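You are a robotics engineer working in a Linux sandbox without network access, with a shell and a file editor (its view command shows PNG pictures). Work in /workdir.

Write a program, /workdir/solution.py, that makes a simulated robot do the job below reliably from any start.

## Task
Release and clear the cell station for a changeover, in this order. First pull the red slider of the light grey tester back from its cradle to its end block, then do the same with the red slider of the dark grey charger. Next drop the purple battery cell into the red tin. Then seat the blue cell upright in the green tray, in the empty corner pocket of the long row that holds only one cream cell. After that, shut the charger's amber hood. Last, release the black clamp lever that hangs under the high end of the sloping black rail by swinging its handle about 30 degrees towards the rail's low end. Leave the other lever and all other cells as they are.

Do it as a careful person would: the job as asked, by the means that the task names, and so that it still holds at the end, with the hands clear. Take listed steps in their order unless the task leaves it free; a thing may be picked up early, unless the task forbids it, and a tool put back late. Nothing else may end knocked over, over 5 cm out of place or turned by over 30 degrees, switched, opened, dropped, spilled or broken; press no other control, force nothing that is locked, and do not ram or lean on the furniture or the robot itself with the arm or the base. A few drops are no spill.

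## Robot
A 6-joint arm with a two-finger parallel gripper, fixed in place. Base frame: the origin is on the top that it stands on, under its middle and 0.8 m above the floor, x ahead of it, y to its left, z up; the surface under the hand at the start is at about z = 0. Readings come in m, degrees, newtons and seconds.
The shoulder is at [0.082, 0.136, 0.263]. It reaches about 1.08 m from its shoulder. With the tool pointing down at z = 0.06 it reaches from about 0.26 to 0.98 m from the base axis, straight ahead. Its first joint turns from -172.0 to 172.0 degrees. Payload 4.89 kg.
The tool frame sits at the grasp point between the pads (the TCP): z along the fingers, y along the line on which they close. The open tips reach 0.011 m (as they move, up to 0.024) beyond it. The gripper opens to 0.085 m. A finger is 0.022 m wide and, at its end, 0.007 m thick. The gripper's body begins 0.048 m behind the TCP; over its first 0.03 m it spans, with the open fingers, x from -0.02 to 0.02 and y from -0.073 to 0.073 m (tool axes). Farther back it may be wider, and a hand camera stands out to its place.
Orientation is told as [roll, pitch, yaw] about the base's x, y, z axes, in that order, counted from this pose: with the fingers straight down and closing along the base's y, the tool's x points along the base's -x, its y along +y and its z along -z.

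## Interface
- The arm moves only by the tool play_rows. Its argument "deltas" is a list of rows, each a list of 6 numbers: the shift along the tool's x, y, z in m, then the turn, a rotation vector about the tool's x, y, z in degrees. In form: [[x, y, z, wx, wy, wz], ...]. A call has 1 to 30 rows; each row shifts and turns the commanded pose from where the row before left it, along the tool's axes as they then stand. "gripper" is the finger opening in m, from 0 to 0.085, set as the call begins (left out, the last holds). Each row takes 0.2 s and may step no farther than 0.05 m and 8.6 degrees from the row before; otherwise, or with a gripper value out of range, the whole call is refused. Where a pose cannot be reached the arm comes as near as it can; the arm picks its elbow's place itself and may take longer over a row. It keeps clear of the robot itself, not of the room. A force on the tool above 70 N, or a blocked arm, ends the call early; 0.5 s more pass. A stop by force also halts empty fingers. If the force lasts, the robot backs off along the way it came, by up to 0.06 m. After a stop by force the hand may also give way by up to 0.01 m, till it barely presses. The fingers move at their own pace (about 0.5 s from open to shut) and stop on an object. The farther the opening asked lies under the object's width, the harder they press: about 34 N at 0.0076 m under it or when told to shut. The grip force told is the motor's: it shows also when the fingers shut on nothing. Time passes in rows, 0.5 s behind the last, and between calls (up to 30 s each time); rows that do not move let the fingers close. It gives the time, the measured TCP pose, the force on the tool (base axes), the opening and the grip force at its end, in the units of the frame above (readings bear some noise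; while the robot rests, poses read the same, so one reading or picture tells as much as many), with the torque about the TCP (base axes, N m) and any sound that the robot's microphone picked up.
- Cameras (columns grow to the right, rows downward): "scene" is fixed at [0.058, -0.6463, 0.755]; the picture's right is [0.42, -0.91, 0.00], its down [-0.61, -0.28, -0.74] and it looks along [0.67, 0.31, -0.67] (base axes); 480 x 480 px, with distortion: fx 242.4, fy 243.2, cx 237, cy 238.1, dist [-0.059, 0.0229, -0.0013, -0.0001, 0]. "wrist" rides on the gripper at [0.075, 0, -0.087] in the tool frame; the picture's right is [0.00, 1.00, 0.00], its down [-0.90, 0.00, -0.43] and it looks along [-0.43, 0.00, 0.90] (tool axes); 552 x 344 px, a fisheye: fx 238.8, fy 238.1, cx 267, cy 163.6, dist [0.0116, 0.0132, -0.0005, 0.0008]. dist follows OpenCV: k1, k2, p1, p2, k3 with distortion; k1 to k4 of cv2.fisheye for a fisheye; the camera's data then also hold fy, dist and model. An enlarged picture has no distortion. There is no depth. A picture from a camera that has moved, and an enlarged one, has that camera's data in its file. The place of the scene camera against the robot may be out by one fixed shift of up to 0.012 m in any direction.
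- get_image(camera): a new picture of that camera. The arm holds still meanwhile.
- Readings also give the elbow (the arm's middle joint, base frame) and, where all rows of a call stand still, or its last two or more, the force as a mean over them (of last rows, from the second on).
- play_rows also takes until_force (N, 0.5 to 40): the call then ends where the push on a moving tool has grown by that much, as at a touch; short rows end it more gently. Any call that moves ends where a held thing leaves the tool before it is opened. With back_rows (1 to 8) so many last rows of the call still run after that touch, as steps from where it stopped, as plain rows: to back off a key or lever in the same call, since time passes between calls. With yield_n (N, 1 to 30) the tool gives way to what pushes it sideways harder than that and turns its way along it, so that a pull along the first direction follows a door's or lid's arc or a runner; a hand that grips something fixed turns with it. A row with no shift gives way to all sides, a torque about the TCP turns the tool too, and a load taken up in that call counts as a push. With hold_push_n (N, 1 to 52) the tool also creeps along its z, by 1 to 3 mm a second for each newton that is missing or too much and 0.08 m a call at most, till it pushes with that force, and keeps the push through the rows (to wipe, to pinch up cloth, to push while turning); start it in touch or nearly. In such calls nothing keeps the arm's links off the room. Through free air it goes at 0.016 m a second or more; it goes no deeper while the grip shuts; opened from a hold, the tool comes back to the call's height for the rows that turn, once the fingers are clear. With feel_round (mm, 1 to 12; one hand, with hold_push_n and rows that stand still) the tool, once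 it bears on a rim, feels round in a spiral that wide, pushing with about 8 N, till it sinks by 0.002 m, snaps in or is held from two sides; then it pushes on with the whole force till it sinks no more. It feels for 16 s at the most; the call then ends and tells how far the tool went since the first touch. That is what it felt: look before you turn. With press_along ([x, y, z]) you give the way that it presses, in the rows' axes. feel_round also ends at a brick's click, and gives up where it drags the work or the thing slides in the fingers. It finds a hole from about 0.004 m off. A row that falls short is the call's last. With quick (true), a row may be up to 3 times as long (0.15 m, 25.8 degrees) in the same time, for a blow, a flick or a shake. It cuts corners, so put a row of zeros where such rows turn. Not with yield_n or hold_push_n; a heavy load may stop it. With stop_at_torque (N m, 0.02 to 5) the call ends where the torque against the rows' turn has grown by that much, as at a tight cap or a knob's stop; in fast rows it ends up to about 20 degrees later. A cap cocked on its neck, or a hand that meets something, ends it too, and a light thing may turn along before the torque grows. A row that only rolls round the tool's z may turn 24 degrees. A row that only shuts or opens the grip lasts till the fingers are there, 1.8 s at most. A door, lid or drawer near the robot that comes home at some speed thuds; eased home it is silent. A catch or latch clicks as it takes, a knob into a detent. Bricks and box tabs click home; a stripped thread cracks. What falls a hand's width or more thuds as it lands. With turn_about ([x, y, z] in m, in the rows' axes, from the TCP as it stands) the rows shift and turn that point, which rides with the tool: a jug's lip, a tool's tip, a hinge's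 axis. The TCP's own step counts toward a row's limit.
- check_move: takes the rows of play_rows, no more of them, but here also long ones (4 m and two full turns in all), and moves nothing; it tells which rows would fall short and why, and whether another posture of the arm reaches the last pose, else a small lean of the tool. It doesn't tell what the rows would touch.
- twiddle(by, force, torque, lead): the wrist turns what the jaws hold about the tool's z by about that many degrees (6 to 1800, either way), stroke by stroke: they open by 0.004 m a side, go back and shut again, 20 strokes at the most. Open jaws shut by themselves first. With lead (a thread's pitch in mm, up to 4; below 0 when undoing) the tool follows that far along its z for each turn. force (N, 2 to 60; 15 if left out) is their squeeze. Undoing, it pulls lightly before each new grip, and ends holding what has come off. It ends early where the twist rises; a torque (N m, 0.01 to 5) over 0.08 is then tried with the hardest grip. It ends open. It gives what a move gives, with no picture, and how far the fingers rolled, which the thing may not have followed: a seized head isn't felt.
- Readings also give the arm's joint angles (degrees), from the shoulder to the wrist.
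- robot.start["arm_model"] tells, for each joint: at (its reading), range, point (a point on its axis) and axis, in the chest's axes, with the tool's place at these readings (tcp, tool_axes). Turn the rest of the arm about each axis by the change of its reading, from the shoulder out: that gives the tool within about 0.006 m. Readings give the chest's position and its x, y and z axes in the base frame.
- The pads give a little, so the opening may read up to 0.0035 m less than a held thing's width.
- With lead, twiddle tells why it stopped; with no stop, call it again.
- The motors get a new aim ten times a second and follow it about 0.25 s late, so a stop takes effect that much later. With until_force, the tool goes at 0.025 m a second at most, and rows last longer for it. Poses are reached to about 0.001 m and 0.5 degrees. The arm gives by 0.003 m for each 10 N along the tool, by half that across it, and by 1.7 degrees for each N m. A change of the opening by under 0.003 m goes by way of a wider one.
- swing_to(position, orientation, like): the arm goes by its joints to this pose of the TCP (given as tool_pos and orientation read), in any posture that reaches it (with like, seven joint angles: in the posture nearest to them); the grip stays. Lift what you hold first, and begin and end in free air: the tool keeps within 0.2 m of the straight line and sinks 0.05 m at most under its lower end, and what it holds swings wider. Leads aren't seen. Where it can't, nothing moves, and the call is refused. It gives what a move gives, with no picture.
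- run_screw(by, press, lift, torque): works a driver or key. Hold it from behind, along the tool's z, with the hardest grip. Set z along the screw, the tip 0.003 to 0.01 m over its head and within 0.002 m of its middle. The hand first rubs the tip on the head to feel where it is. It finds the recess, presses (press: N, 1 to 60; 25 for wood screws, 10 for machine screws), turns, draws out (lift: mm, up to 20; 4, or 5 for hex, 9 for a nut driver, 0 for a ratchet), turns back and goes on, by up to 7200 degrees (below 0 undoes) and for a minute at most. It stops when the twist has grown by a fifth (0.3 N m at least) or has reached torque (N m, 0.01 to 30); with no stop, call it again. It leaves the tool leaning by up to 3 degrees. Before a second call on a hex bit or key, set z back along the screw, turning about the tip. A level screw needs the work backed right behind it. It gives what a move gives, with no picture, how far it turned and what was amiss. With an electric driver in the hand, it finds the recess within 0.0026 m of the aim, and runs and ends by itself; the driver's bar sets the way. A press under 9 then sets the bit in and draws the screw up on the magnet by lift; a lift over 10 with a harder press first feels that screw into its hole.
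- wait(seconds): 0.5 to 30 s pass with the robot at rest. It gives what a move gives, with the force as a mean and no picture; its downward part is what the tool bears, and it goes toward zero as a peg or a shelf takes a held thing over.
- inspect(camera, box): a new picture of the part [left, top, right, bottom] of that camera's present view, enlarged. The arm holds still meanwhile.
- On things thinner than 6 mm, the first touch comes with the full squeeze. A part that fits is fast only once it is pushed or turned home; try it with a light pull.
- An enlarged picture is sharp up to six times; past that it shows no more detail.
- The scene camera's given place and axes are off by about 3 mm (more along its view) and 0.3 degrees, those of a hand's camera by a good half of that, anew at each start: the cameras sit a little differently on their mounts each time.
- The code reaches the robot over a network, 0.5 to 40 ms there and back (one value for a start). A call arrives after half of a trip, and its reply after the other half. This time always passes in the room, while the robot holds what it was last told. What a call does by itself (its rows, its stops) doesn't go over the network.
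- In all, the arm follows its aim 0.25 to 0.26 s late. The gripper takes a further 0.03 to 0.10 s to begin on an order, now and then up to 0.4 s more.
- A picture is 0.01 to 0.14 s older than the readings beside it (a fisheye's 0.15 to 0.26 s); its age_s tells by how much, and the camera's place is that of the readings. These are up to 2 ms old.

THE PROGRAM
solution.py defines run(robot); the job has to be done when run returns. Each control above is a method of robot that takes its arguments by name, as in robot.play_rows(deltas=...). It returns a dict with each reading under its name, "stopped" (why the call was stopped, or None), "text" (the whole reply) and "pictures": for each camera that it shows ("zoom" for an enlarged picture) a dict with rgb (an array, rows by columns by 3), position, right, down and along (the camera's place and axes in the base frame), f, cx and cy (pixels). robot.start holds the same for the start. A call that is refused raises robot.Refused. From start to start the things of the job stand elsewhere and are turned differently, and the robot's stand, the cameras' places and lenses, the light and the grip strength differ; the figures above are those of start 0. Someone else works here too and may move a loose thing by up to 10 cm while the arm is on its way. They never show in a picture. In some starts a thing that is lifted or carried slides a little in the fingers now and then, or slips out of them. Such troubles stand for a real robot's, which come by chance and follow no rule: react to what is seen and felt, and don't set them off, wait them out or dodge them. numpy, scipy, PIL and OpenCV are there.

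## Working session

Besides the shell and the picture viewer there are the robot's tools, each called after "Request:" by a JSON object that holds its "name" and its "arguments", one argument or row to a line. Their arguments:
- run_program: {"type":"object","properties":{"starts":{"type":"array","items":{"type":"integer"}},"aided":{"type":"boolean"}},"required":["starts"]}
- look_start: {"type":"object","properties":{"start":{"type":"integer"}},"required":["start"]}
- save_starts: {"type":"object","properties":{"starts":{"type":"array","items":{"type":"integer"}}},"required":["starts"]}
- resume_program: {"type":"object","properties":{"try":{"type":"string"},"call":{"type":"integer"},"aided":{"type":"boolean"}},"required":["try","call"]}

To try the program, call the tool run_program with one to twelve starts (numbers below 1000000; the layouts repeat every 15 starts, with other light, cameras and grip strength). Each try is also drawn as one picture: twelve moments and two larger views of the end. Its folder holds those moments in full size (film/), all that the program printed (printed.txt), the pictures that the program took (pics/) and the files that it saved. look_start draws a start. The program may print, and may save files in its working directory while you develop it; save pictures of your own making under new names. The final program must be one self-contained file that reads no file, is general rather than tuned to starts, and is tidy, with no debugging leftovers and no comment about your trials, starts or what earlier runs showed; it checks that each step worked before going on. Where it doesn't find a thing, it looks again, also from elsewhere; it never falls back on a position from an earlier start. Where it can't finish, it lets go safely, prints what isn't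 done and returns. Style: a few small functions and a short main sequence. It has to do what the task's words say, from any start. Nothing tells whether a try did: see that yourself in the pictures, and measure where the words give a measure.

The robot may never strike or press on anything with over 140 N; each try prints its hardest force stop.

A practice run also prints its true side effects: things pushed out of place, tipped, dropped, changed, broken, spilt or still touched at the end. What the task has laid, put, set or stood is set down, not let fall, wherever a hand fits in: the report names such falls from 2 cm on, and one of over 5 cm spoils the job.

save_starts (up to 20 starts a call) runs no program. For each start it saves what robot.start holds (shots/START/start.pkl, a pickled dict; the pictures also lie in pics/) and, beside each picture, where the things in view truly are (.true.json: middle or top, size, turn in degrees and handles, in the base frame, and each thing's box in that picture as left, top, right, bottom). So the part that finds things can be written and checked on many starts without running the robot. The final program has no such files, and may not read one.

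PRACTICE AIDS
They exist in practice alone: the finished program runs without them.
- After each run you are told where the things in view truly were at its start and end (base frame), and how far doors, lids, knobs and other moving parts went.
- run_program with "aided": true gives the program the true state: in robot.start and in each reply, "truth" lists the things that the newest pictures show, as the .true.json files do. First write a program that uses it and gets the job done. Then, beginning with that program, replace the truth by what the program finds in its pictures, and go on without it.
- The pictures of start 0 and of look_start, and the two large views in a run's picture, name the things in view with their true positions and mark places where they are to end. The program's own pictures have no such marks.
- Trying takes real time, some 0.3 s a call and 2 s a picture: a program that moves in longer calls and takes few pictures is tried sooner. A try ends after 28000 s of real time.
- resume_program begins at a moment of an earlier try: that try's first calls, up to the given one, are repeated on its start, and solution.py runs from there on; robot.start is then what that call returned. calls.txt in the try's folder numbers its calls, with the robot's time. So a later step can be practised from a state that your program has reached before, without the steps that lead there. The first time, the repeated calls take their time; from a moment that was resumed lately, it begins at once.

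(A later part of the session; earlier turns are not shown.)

View /tmp/scenes.png

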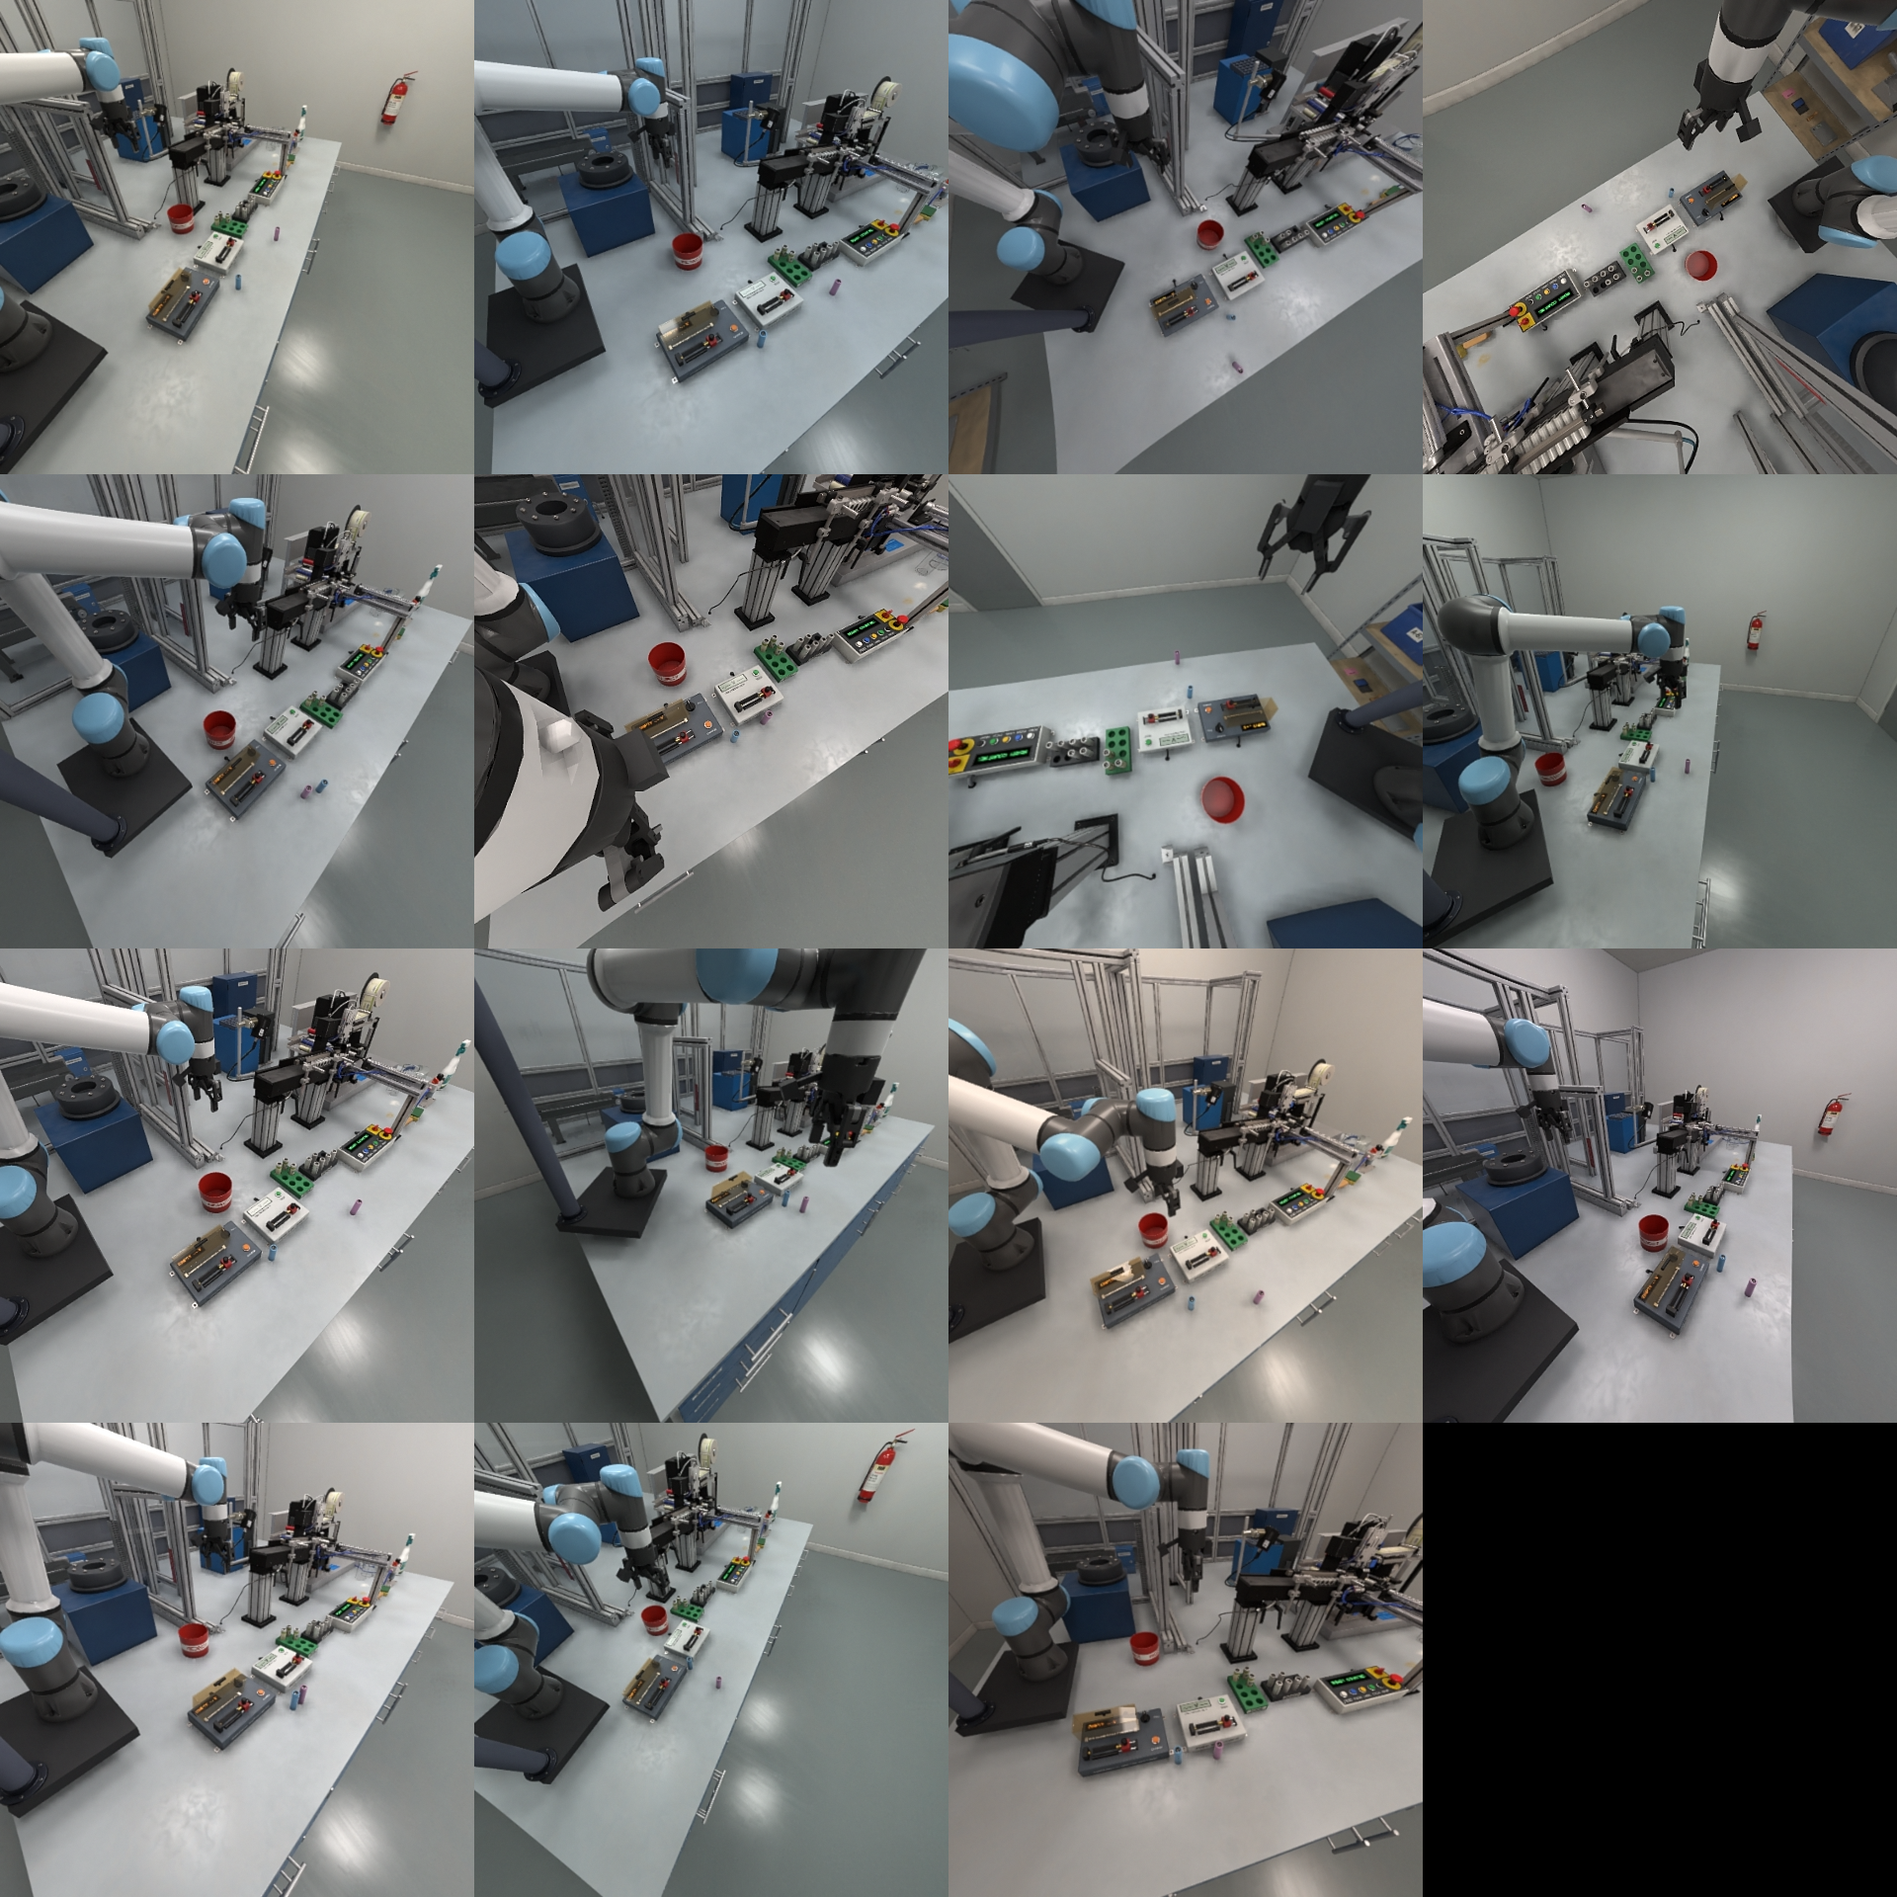

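View /tmp/wrists.png

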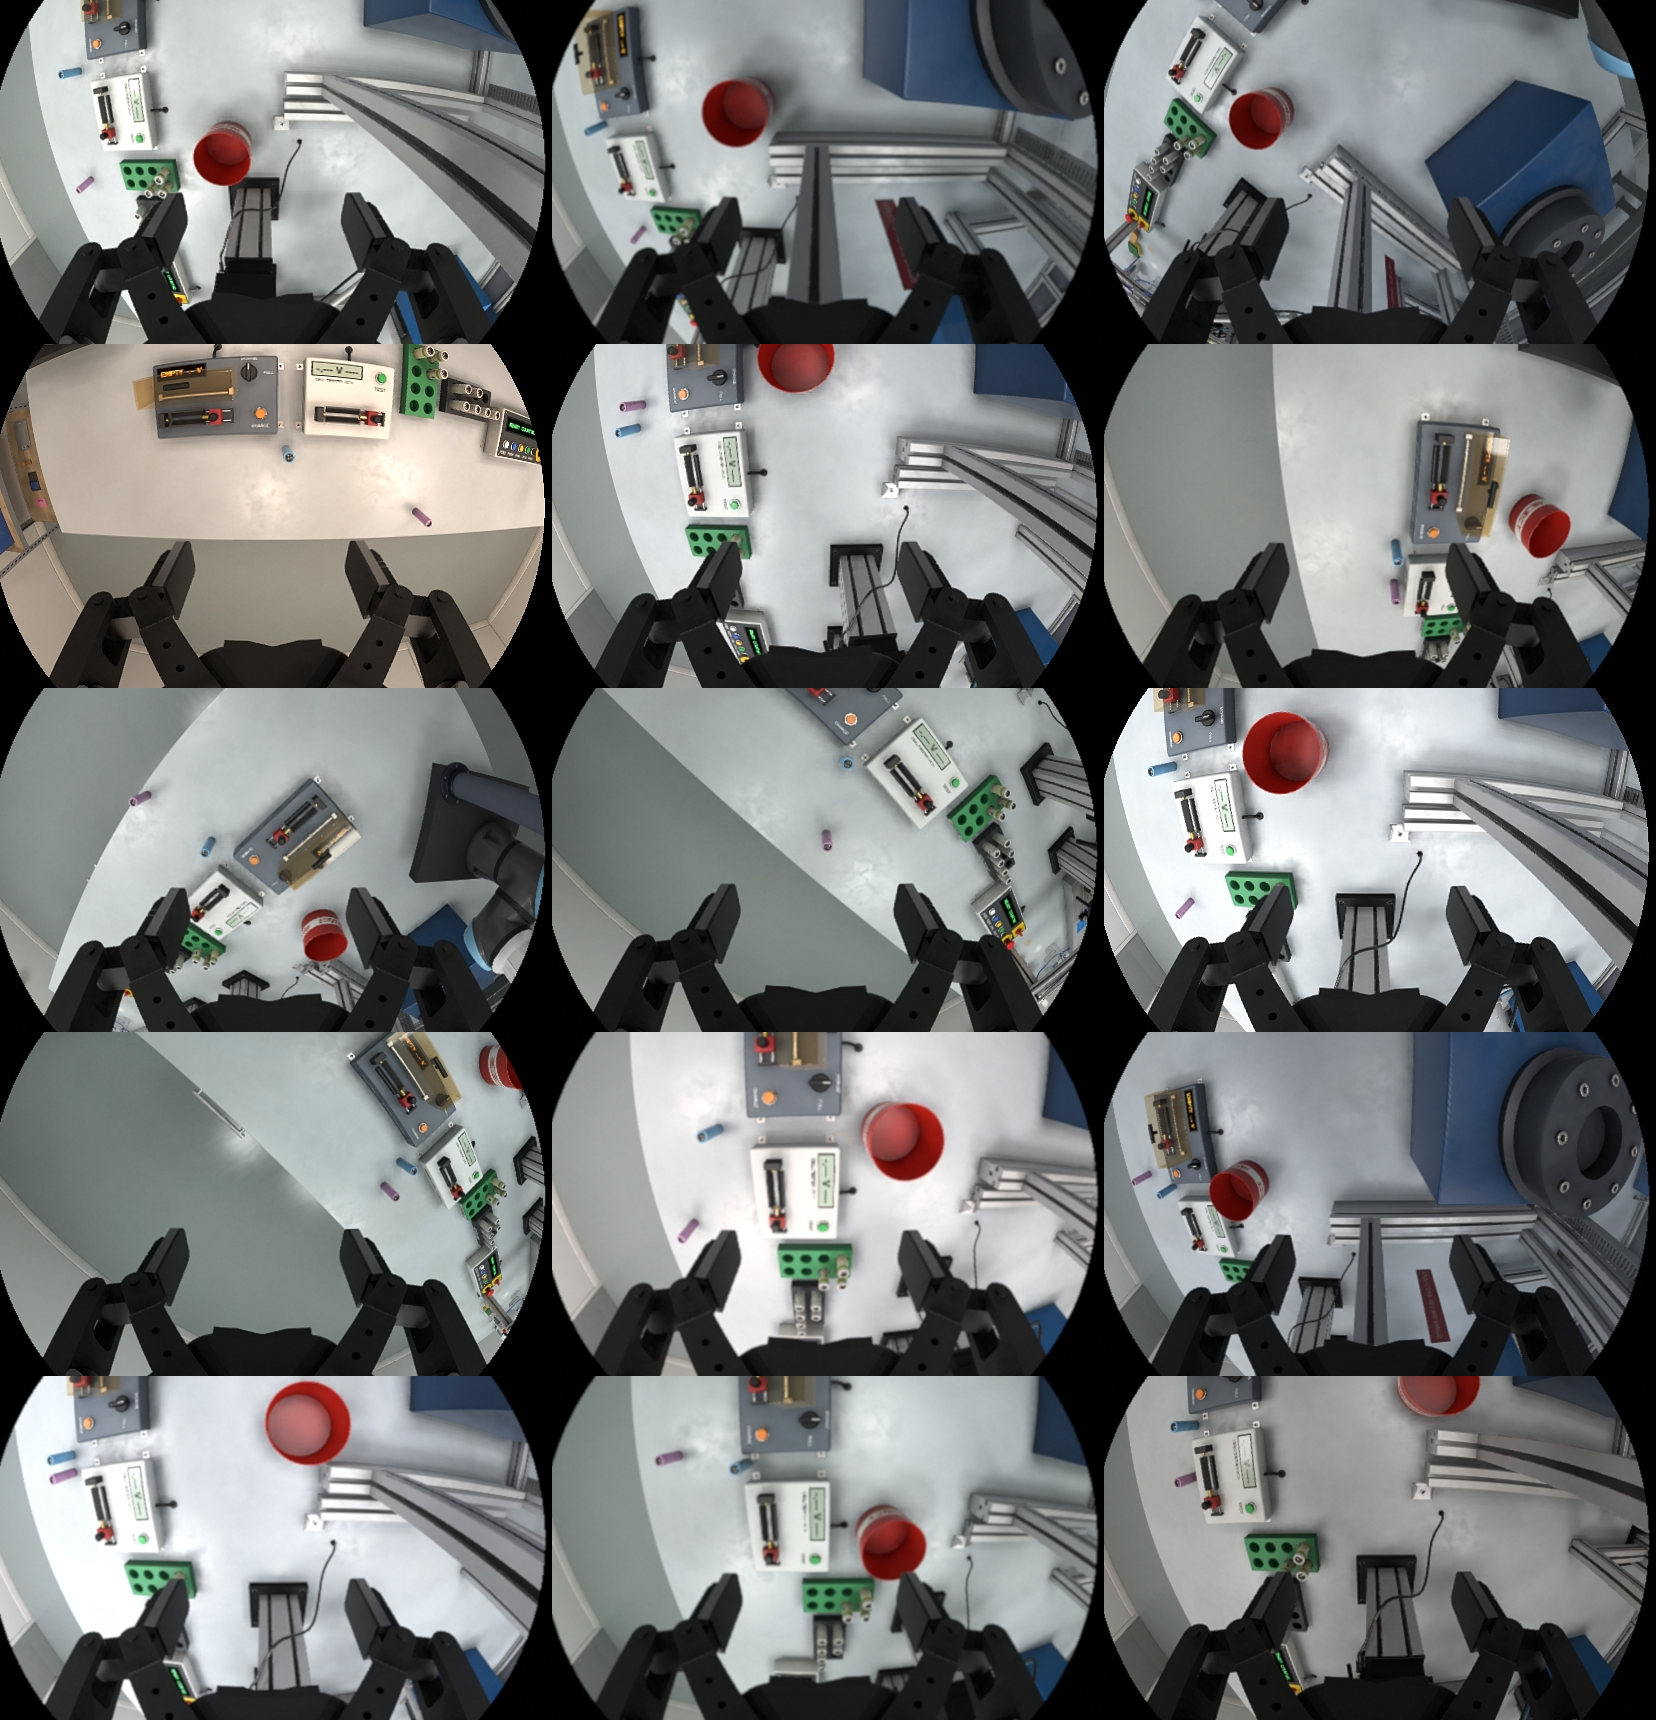

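```bash
mkdir -p /workdir/dev; cd /workdir; cat > dev/base.py <<'EOF'
import numpy as np, cv2
from scipy.spatial.transform import Rotation as Rot

R0 = np.diag([-1.0, 1.0, -1.0])
def rot_of(ori):
    return Rot.from_euler('xyz', ori, degrees=True).as_matrix() @ R0
def ori_of(R):
    return Rot.from_matrix(R @ R0).as_euler('xyz', degrees=True)
def down(yaw, pitch=0.0):
    return Rot.from_euler('yz', [pitch, yaw], degrees=True).as_matrix() @ R0

def project(cam, P):
    P = np.atleast_2d(P) - cam['position']
    x, y, z = P @ cam['right'], P @ cam['down'], P @ cam['along']
    fy = cam.get('fy', cam['f'])
    d = cam.get('dist')
    if cam.get('model') == 'fisheye':
        r = np.hypot(x, y); th = np.arctan2(r, z)
        td = th * (1 + d[0]*th**2 + d[1]*th**4 + d[2]*th**6 + d[3]*th**8)
        u, v = td * x / np.maximum(r, 1e-9), td * y / np.maximum(r, 1e-9)
    else:
        u, v = x / z, y / z
        if d is not None and len(d) == 5:
            r2 = u*u + v*v; k = 1 + d[0]*r2 + d[1]*r2**2 + d[4]*r2**3
            u, v = u*k + 2*d[2]*u*v + d[3]*(r2 + 2*u*u), v*k + d[2]*(r2 + 2*v*v) + 2*d[3]*u*v
    return np.stack([cam['cx'] + cam['f']*u, cam['cy'] + fy*v], -1)

class Arm:
    def __init__(s, robot):
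        s.r = robot; s.last = robot.start
        s.p = np.array(s.last['tool_pos'], float); s.R = rot_of(s.last['orientation'])
    def sync(s):
        s.p = np.array(s.last['tool_pos'], float); s.R = rot_of(s.last['orientation'])
    def rows(s, p, R, step=0.04, turn=8.0):
        rv = Rot.from_matrix(s.R.T @ R).as_rotvec(degrees=True)
        n = max(1, int(np.ceil(max(np.linalg.norm(p - s.p)/step, np.linalg.norm(rv)/turn))))
        out = []; Rk = s.R
        for k in range(n):
            out.append([*(Rk.T @ (p - s.p)/n), *(rv/n)])
            Rk = Rk @ Rot.from_rotvec(rv/n, degrees=True).as_matrix()
        return [[float(v) for v in r] for r in out]
    def go(s, p, R=None, step=0.04, turn=8.0, **kw):
        p = np.array(p, float); R = s.R if R is None else R
        rows = s.rows(p, R, step, turn)
        for i in range(0, len(rows), 30):
            s.last = s.r.play_rows(deltas=rows[i:i+30], **kw)
            if s.last['stopped']:
                print('STOP', s.last['stopped']); s.sync(); return s.last
        s.p, s.R = p, R
        return s.last
    def grip(s, g):
        s.last = s.r.play_rows(deltas=[[0]*6], gripper=g); return s.last
def zoom_at(robot, name, cam, P, half):
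    u, v = project(cam, np.array(P))[0]
    h, w = cam['rgb'].shape[:2]
    box = [int(max(0, u-half)), int(max(0, v-half)), int(min(w, u+half)), int(min(h, v+half))]
    return robot.inspect(camera=name, box=box)
EOF
cat > dev/e1.py <<'EOF'
import pickle
def run(robot):
    T = {t['name']: t for t in robot.start['truth']}
    print(robot.start['truth'])
    cam = robot.start['pictures']['scene']
    out=[]
    for n in ['red tester probe','red charger probe','left black clamp lever','green finished tray pocket one']:
        t=T[n]; r = zoom_at(robot,'scene',cam,t.get('centre',t.get('top')),45); out.append(r)
        print({k:(v if k!='rgb' else v.shape) for k,v in r['pictures']['zoom'].items()})
    print(r['text']); print(r.keys())
    a = Arm(robot)
    o = np.array(T['red tester probe']['centre']); o[2]=0
    r=a.go(o+[-0.0,-0.05,0.30]); print(r['text'], r.keys(), r['pictures'].keys())
    r=a.go(o+[-0.0,-0.0,0.16]); print(r['text'])
    out.append(robot.get_image(camera='wrist'))
    out.append(zoom_at(robot,'wrist',out[-1]['pictures']['wrist'],T['red tester probe']['centre'],70))
    print({k:(v if k!='rgb' else v.shape) for k,v in out[-1]['pictures']['zoom'].items()})
    r=a.go(o+[0.13,0.05,0.16]); print(r['text'])
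    out.append(robot.get_image(camera='wrist'))
    r=a.go(o+[-0.0,-0.0,0.24]); 
    r=a.go(o+[-0.29,-0.03,0.22]); print(r['text'])
    out.append(robot.get_image(camera='wrist'))
    out.append(zoom_at(robot,'wrist',out[-1]['pictures']['wrist'],T['red charger probe']['centre'],110))
    r=a.go(o+[0.1,0.05,0.3]); print(r['text'])
    r=a.go(o+[0.15,0.10,0.25], down(45,-50)); print(r['text'])
    out.append(robot.get_image(camera='wrist'))
    out.append(zoom_at(robot,'wrist',out[-1]['pictures']['wrist'],T['left black clamp lever']['centre'],70))
    print(out[-1]['truth'])
EOF
cat dev/base.py dev/e1.py > solution.py
```

```text
(no output)
```

Request:
{"name": "run_program", "arguments": {
  "starts": [14],
  "aided": true
}}

```text
start 14: the program ran to its end; ended at 17 s after 18 calls; force stops 0; side effects: none; picture: runs/002_start14/film.png
truly, at the start (base frame, m): red tester probe middle [0.607, -0.328, 0.056], slid to 0.013 (shut 0.0, open 0.013); red charger probe middle [0.316, -0.332, 0.056], slid to 0.013 (shut 0.0, open 0.013); purple returned cell middle [0.559, -0.397, 0.035], turned 117.0 degrees; red reject tin middle [0.416, 0.08, 0.048], turned -68.0 degrees; blue returned cell middle [0.45, -0.384, 0.035], turned 0.0 degrees; green finished tray pocket one top [0.721, -0.266, 0.003], turned 0.0 degrees; amber charger hood middle [0.277, -0.268, 0.093], turned to 80.0 degrees (shut 0.0, open 80.0); left black clamp lever middle [0.914, -0.05, 0.209], turned to -0.0 degrees (shut 0.0, open 32.0); labelled cell middle [0.721, -0.152, 0.038], turned 63.0 degrees; labelled cell middle [0.759, -0.152, 0.038], turned -46.0 degrees; green test button middle [0.628, -0.247, 0.045], slid to -0.0 (shut 0.0, open 0.003); labelled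 cell middle [0.759, -0.19, 0.038], turned -71.0 degrees; green finished tray middle [0.74, -0.209, 0.013], turned 0.0 degrees; black charge dial middle [0.378, -0.253, 0.049], turned to 0.0 degrees (shut 0.0, open 90.0); new cell middle [0.833, -0.207, 0.038], turned -141.0 degrees
truly, at the end (base frame, m): red tester probe middle [0.607, -0.328, 0.056], slid to 0.013 (shut 0.0, open 0.013); red charger probe middle [0.316, -0.332, 0.056], slid to 0.013 (shut 0.0, open 0.013); purple returned cell middle [0.559, -0.397, 0.035], turned 117.0 degrees; red reject tin middle [0.416, 0.08, 0.048], turned -68.0 degrees; blue returned cell middle [0.45, -0.384, 0.035], turned 0.0 degrees; green finished tray pocket one top [0.721, -0.266, 0.003], turned 0.0 degrees; amber charger hood middle [0.277, -0.268, 0.093], turned to 80.0 degrees (shut 0.0, open 80.0); left black clamp lever middle [0.914, -0.05, 0.209], turned to -0.0 degrees (shut 0.0, open 32.0); labelled cell middle [0.759, -0.19, 0.038], turned -71.0 degrees; labelled cell middle [0.759, -0.152, 0.038], turned -46.0 degrees; new cell middle [0.833, -0.207, 0.038], turned -141.0 degrees; new cell middle [0.833, -0.245, 0.038], turned -20.0 degrees; labelled cell middle [0.721, -0.152, 0.038], turned 63.0 degrees; green finished tray middle [0.74, -0.209, 0.013], turned 0.0 degrees; new cell middle [0.871, -0.207, 0.038], turned 136.0 degrees; new cell middle [0.871, -0.245, 0.038], turned -176.0 degrees
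truly, parts that move: red tester probe slides from 0 (shut) to 13 (open) mm: 13 at the start, 13 to 13 on the way, 13 at the end; red charger probe slides from 0 (shut) to 13 (open) mm: 13 at the start, 13 to 13 on the way, 13 at the end; amber charger hood turns from 0 (shut) to 80 (open) degrees: 80 at the start, 80 to 80 on the way, 80 at the end; left black clamp lever turns from 0 (shut) to 32 (open) degrees: -0 at the start, -0 to -0 on the way, -0 at the end; green test button slides from 0 (shut) to 3 (open) mm: -0 at the start, -0 to -0 on the way, -0 at the end; black charge dial turns from 0 (shut) to 90 (open) degrees: 0 at the start, 0 to 0 on the way, 0 at the end; tester contact pin slides from 0 (shut) to 4 (open) mm: -0 at the start, -0 to -0 on the way, -0 at the end; orange charge button slides from 0 (shut) to 3 (open) mm: -0 at the start, -0 to -0 on the way, -0 at the end
 tester probe', 'centre': [0.607, -0.328, 0.056], 'handles': [[0.608, -0.328, 0.073]], 'moves': 'slides', 'axis': [-1.0, 0.0, 0.0], 'now': 0.013, 'shut_open': [0.0, 0.013]}, {'name': 'red charger probe', 'centre': [0.316, -0.332, 0.056], 'handles': [[0.317, -0.332, 0.073]], 'moves': 'slides', 'axis': [-1.0, 0.0, 0.0], 'now': 0.013, 'shut_open': [0.0, 0.013]}, {'name': 'purple returned cell', 'centre': [0.559, -0.397, 0.035], 'size': [0.021, 0.021, 0.07], 'yaw': 117.0, 'tilt': 0, 'foot_top_z': [0.0, 0.07]}, {'name': 'red reject tin', 'centre': [0.416, 0.08, 0.048], 'size': [0.116, 0.113, 0.095], 'yaw': -68.0, 'tilt': 0, 'foot_top_z': [0.0, 0.095]}, {'name': 'blue returned cell', 'centre': [0.45, -0.384, 0.035], 'size': [0.021, 0.021, 0.07], 'yaw': 0.0, 'tilt': 0, 'foot_top_z': [0.0, 0.07]}, {'name': 'green finished tray pocket one', 'top': [0.721, -0.266, 0.003], 'size': [0.024, 0.024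], 'yaw': 0.0}, {'name': 'amber charger hood', 'centre': [0.277, -0.268, 0.093], 'handles': [[0.277, -0.277, 0.14]], 'moves': 'turns', 'axis': [-1.0, 0.0, 0.0], 'pivot': [0.277, -0.288, 0.045], 'now': 80.0, 'shut_open': [0.0, 80.0]}, {'name': 'left black clamp lever', 'centre': [0.914, -0.05, 0.209], 'handles': [[0.915, -0.06, 0.182]], 'moves': 'turns', 'axis': [0.0, -1.0, 0.0], 'pivot': [0.913, -0.054, 0.23], 'now': -0.0, 'shut_open': [0.0, 32.0]}, {'name': 'labelled cell', 'centre': [0.759, -0.19, 0.038], 'size': [0.021, 0.021, 0.07], 'yaw': -71.0, 'tilt': 0, 'foot_top_z': [0.003, 0.073]}, {'name': 'labelled cell', 'centre': [0.759, -0.152, 0.038], 'size': [0.021, 0.021, 0.07], 'yaw': -46.0, 'tilt': 0, 'foot_top_z': [0.003, 0.073]}, {'name': 'new cell', 'centre': [0.833, -0.207, 0.038], 'size': [0.021, 0.021, 0.07], 'yaw': -141.0, 'tilt': 0, 'foot_top_z': [0.003, 0.073]}, {'name': 'new cell', 'centre': [0.833, -0.245, 0.038], 'size': [0.021, 0.021, 0.07], 'yaw': -20.0, 'tilt': 0, 'foot_top_z': [0.003, 0.073]}, {'name': 'labelled cell', 'centre': [0.721, -0.152, 0.038], 'size': [0.021, 0.021, 0.07], 'yaw': 63.0, 'tilt': 0, 'foot_top_z': [0.003, 0.073]}, {'name': 'green finished tray', 'centre': [0.74, -0.209, 0.013], 'size': [0.082, 0.158, 0.026], 'yaw': 0.0, 'tilt': 0, 'foot_top_z': [0.0, 0.026]}, {'name': 'new cell', 'centre': [0.871, -0.207, 0.038], 'size': [0.021, 0.021, 0.07], 'yaw': 136.0, 'tilt': 0, 'foot_top_z': [0.003, 0.073]}, {'name': 'new cell', 'centre': [0.871, -0.245, 0.038], 'size': [0.021, 0.021, 0.07], 'yaw': -176.0, 'tilt': 0, 'foot_top_z': [0.003, 0.073]}]
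```

```bash
cd /workdir/runs/002_start14; ls -R . | head -60; cat calls.txt | cut -c1-200; cut -c1-500 printed.txt | head -80
```

```text
.:
calls.txt
film
film.png
pics
printed.txt
solution.py

./film:
00_0s.png
01_0s.png
02_7s.png
03_7s.png
04_7s.png
05_7s.png
06_14s.png
07_14s.png
08_14s.png
09_14s.png
10_17s.png
11_17s.png

./pics:
000_scene.json
000_scene.png
000_wrist.json
000_wrist.png
001_zoom.json
001_zoom.png
002_zoom.json
002_zoom.png
003_zoom.json
003_zoom.png
004_zoom.json
004_zoom.png
007_wrist.json
007_wrist.png
008_zoom.json
008_zoom.png
011_wrist.json
011_wrist.png
014_wrist.json
014_wrist.png
015_zoom.json
015_zoom.png
019_wrist.json
019_wrist.png
020_zoom.json
020_zoom.png
1 0.0 s inspect
2 0.1 s inspect
3 0.1 s inspect
4 0.1 s inspect
5 3.4 s play_rows
6 4.9 s play_rows
7 4.9 s get_image
8 4.9 s inspect
9 7.0 s play_rows
10 7.0 s get_image
11 8.6 s play_rows
12 10.9 s play_rows
13 10.9 s get_image
14 10.9 s inspect
15 13.7 s play_rows
16 16.9 s play_rows
17 16.9 s get_image
18 16.9 s inspect
[{'name': 'red tester probe', 'centre': [0.607, -0.328, 0.056], 'handles': [[0.608, -0.328, 0.073]], 'moves': 'slides', 'axis': [-1.0, 0.0, 0.0], 'now': 0.013, 'shut_open': [0.0, 0.013]}, {'name': 'red charger probe', 'centre': [0.316, -0.332, 0.056], 'handles': [[0.317, -0.332, 0.073]], 'moves': 'slides', 'axis': [-1.0, 0.0, 0.0], 'now': 0.013, 'shut_open': [0.0, 0.013]}, {'name': 'purple returned cell', 'centre': [0.559, -0.397, 0.035], 'size': [0.021, 0.021, 0.07], 'yaw': 117.0, 'tilt': 0, 'f
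{'position': array([ 0.4022, -0.6413,  0.6082]), 'right': array([ 0.9712, -0.2383,  0.    ]), 'down': array([-0.1567, -0.6388, -0.7532]), 'along': array([ 0.1795,  0.7315, -0.6578]), 'f': 1125.4, 'cx': 16.5, 'cy': -87.7, 'age_s': 0.033, 'rgb': (480, 480, 3)}
{'position': array([ 0.4022, -0.6413,  0.6082]), 'right': array([ 0.9712, -0.2383,  0.    ]), 'down': array([-0.1567, -0.6388, -0.7532]), 'along': array([ 0.1795,  0.7315, -0.6578]), 'f': 1108.0, 'cx': 550.2, 'cy': -209.6, 'age_s': 0.043, 'rgb': (480, 480, 3)}
{'position': array([ 0.4022, -0.6413,  0.6082]), 'right': array([ 0.9712, -0.2383,  0.    ]), 'down': array([-0.1567, -0.6388, -0.7532]), 'along': array([ 0.1795,  0.7315, -0.6578]), 'f': 1108.0, 'cx': -262.3, 'cy': 465.3, 'age_s': 0.03, 'rgb': (480, 480, 3)}
{'position': array([ 0.4022, -0.6413,  0.6082]), 'right': array([ 0.9712, -0.2383,  0.    ]), 'down': array([-0.1567, -0.6388, -0.7532]), 'along': array([ 0.1795,  0.7315, -0.6578]), 'f': 1120.2, 'cx': -98.3, 'cy': -18.8, 'age_s': 0.027, 'rgb': (480, 480, 3)}
5.18 times; it has an f, cx and cy of its own
dict_keys(['stopped', 'text', '5.18 times; it has an f, cx and cy of its own', 'truth', 'pictures'])
clock: 3.4
tool_pos: [0.6088, -0.3765, 0.2987]
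orientation: [0.0, 0.0, 0.0]
wrist_force: [-0.3, -0.1, -0.6]
torque: [0.0, 0.02, 0.01]
finger_gap: 0.0851
finger_force: 0.1
joint angles: [-46.1, 24.4, 0.0, 81.8, 106.2, 90.0, -46.1]
elbow: [0.1832, -0.1215, 0.651]
joints allow a turn about the tool's z of: [220.0, -130.0]
chest position: [0.0002, 0.0, 0.263]
chest axes: [[1.0, 0.0, 0.0], [0.0, 1.0, 0.0], [0.0, 0.0, 1.0]] dict_keys(['stopped', 'text', 'clock', 'tool_pos', 'orientation', 'wrist_force', 'torque', 'finger_gap', 'finger_force', 'joint angles', 'elbow', "joints allow a turn about the tool's z of", 'chest position', 'chest axes', 'truth', 'pictures']) dict_keys([])
clock: 4.9
tool_pos: [0.6086, -0.3273, 0.1612]
orientation: [0.0, 0.0, 0.0]
wrist_force: [0.3, 1.1, -0.3]
torque: [0.04, -0.01, 0.0]
finger_gap: 0.0851
finger_force: 0.2
joint angles: [-42.9, 29.2, 0.0, 96.8, 126.0, 90.0, -42.9]
elbow: [0.2166, -0.1354, 0.635]
joints allow a turn about the tool's z of: [210.0, -130.0]
chest position: [0.0002, 0.0, 0.263]
chest axes: [[1.0, 0.0, 0.0], [0.0, 1.0, 0.0], [0.0, 0.0, 1.0]]
{'position': array([ 0.5341, -0.3278,  0.2489]), 'right': array([-2.e-04,  1.e+00, -4.e-04]), 'down': array([9.027e-01, 3.000e-04, 4.303e-01]), 'along': array([ 4.303e-01, -3.000e-04, -9.027e-01]), 'f': 870.8, 'cx': 280.0, 'cy': 360.7, 'age_s': 0.196, 'rgb': (552, 552, 3)}
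clock: 7.0
tool_pos: [0.7379, -0.2763, 0.16]
orientation: [0.0, 0.0, 0.0]
wrist_force: [-0.5, -0.5, 0.2]
torque: [-0.01, 0.03, -0.03]
finger_gap: 0.0851
finger_force: 0.0
joint angles: [-32.7, 40.2, 0.0, 78.1, 118.3, 90.0, -32.8]
elbow: [0.2922, -0.1395, 0.5879]
joints allow a turn about the tool's z of: [200.0, -140.0]
chest position: [0.0002, 0.0, 0.263]
chest axes: [[1.0, 0.0, 0.0], [0.0, 1.0, 0.0], [0.0, 0.0, 1.0]]
clock: 10.9
tool_pos: [0.3171, -0.3592, 0.2207]
orientation: [0.0, -0.1, 0.0]
wrist_force: [0.2, -0.3, 0.7]
torque: [-0.01, 0.0, 0.0]
finger_gap: 0.0851
finger_force: 0.0
joint angles: [-72.1, 0.0, 0.0, 125.1, 125.2, 89.9, -72.2]
elbow: [0.0694, 0.0029, 0.6885]
joints allow a turn about the tool's z of: [240.0, -100.0]
chest position: [0.0002, 0.0, 0.263]
chest axes: [[1.0, -0.0001, 0.0], [0.0001, 1.0, 0.0], [0.0, 0.0, 1.0]]
clock: 13.7
tool_pos: [0.7071, -0.2781, 0.3014]
orientation: [-0.1, 0.2, 0.0]
wrist_force: [-0.5, -0.7, -0.7]
torque: [0.01, 0.05, 0.05]
finger_gap: 0.0851
finger_force: 0.2
joint angles: [-34.2, 29.6, 0.0, 73.4, 102.9, 90.2, -34.2]
elbow: [0.2381, -0.1117, 0.6317]
joints allow a turn about the tool's z of: [210.0, -140.0]
chest position: [0.0002, 0.0, 0.263]
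chest axes: [[1.0, 0.0001, 0.0], [-0.0001, 1.0, 0.0], [0.0, 0.0, 1.0]]
clock: 16.9
tool_pos: [0.7582, -0.2252, 0.2512]
orientation: [-0.1, -49.9, 45.0]
wrist_force: [-1.0, 0.4, -0.1]
torque: [-0.02, 0.0, -0.02]
finger_gap: 0.0851
finger_force: 0.0
joint angles: [-43.7, 32.6, 0.0, 91.0, 125.5, 40.1, -87.7]
elbow: [0.2321, -0.1527, 0.621]
joints allow a turn about the tool's z of: [260.0, -80.0]
chest position: [0.0002, 0.0, 0.263]
chest axes: [[1.0, 0.0, 0.0], [0.0, 1.0, 0.0], [0.0, 0.0, 1.0]]
```

```bash
cd /workdir; cat > dev/mont.py <<'EOF'
import sys
from PIL import Image, ImageDraw
def mont(files, out, cols=3, scale=1.0):
    ims=[Image.open(f).convert('RGB') for f in files]
    w=max(i.width for i in ims); h=max(i.height for i in ims)
    rows=(len(ims)+cols-1)//cols
    W=Image.new('RGB',(w*cols,h*rows))
    for k,(i,f) in enumerate(zip(ims,files)):
        W.paste(i,(w*(k%cols),h*(k//cols)))
        ImageDraw.Draw(W).text((w*(k%cols)+3,h*(k//cols)+3),'/'.join(f.split('/')[-3:]),fill=(255,255,0))
    if scale!=1: W=W.resize((int(W.width*scale),int(W.height*scale)),Image.LANCZOS)
    W.save(out)
if __name__=='__main__':
    mont(sys.argv[4:],sys.argv[1],int(sys.argv[2]),float(sys.argv[3]))
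EOF
P=runs/002_start14/pics; python3 dev/mont.py /tmp/a.png 2 1.3 $P/00[1-4]_zoom.png; python3 dev/mont.py /tmp/b.png 3 1 $P/007_wrist.png $P/014_wrist.png $P/019_wrist.png $P/008_zoom.png $P/015_zoom.png $P/020_zoom.png $P/011_wrist.png
```

```text
(no output)
```

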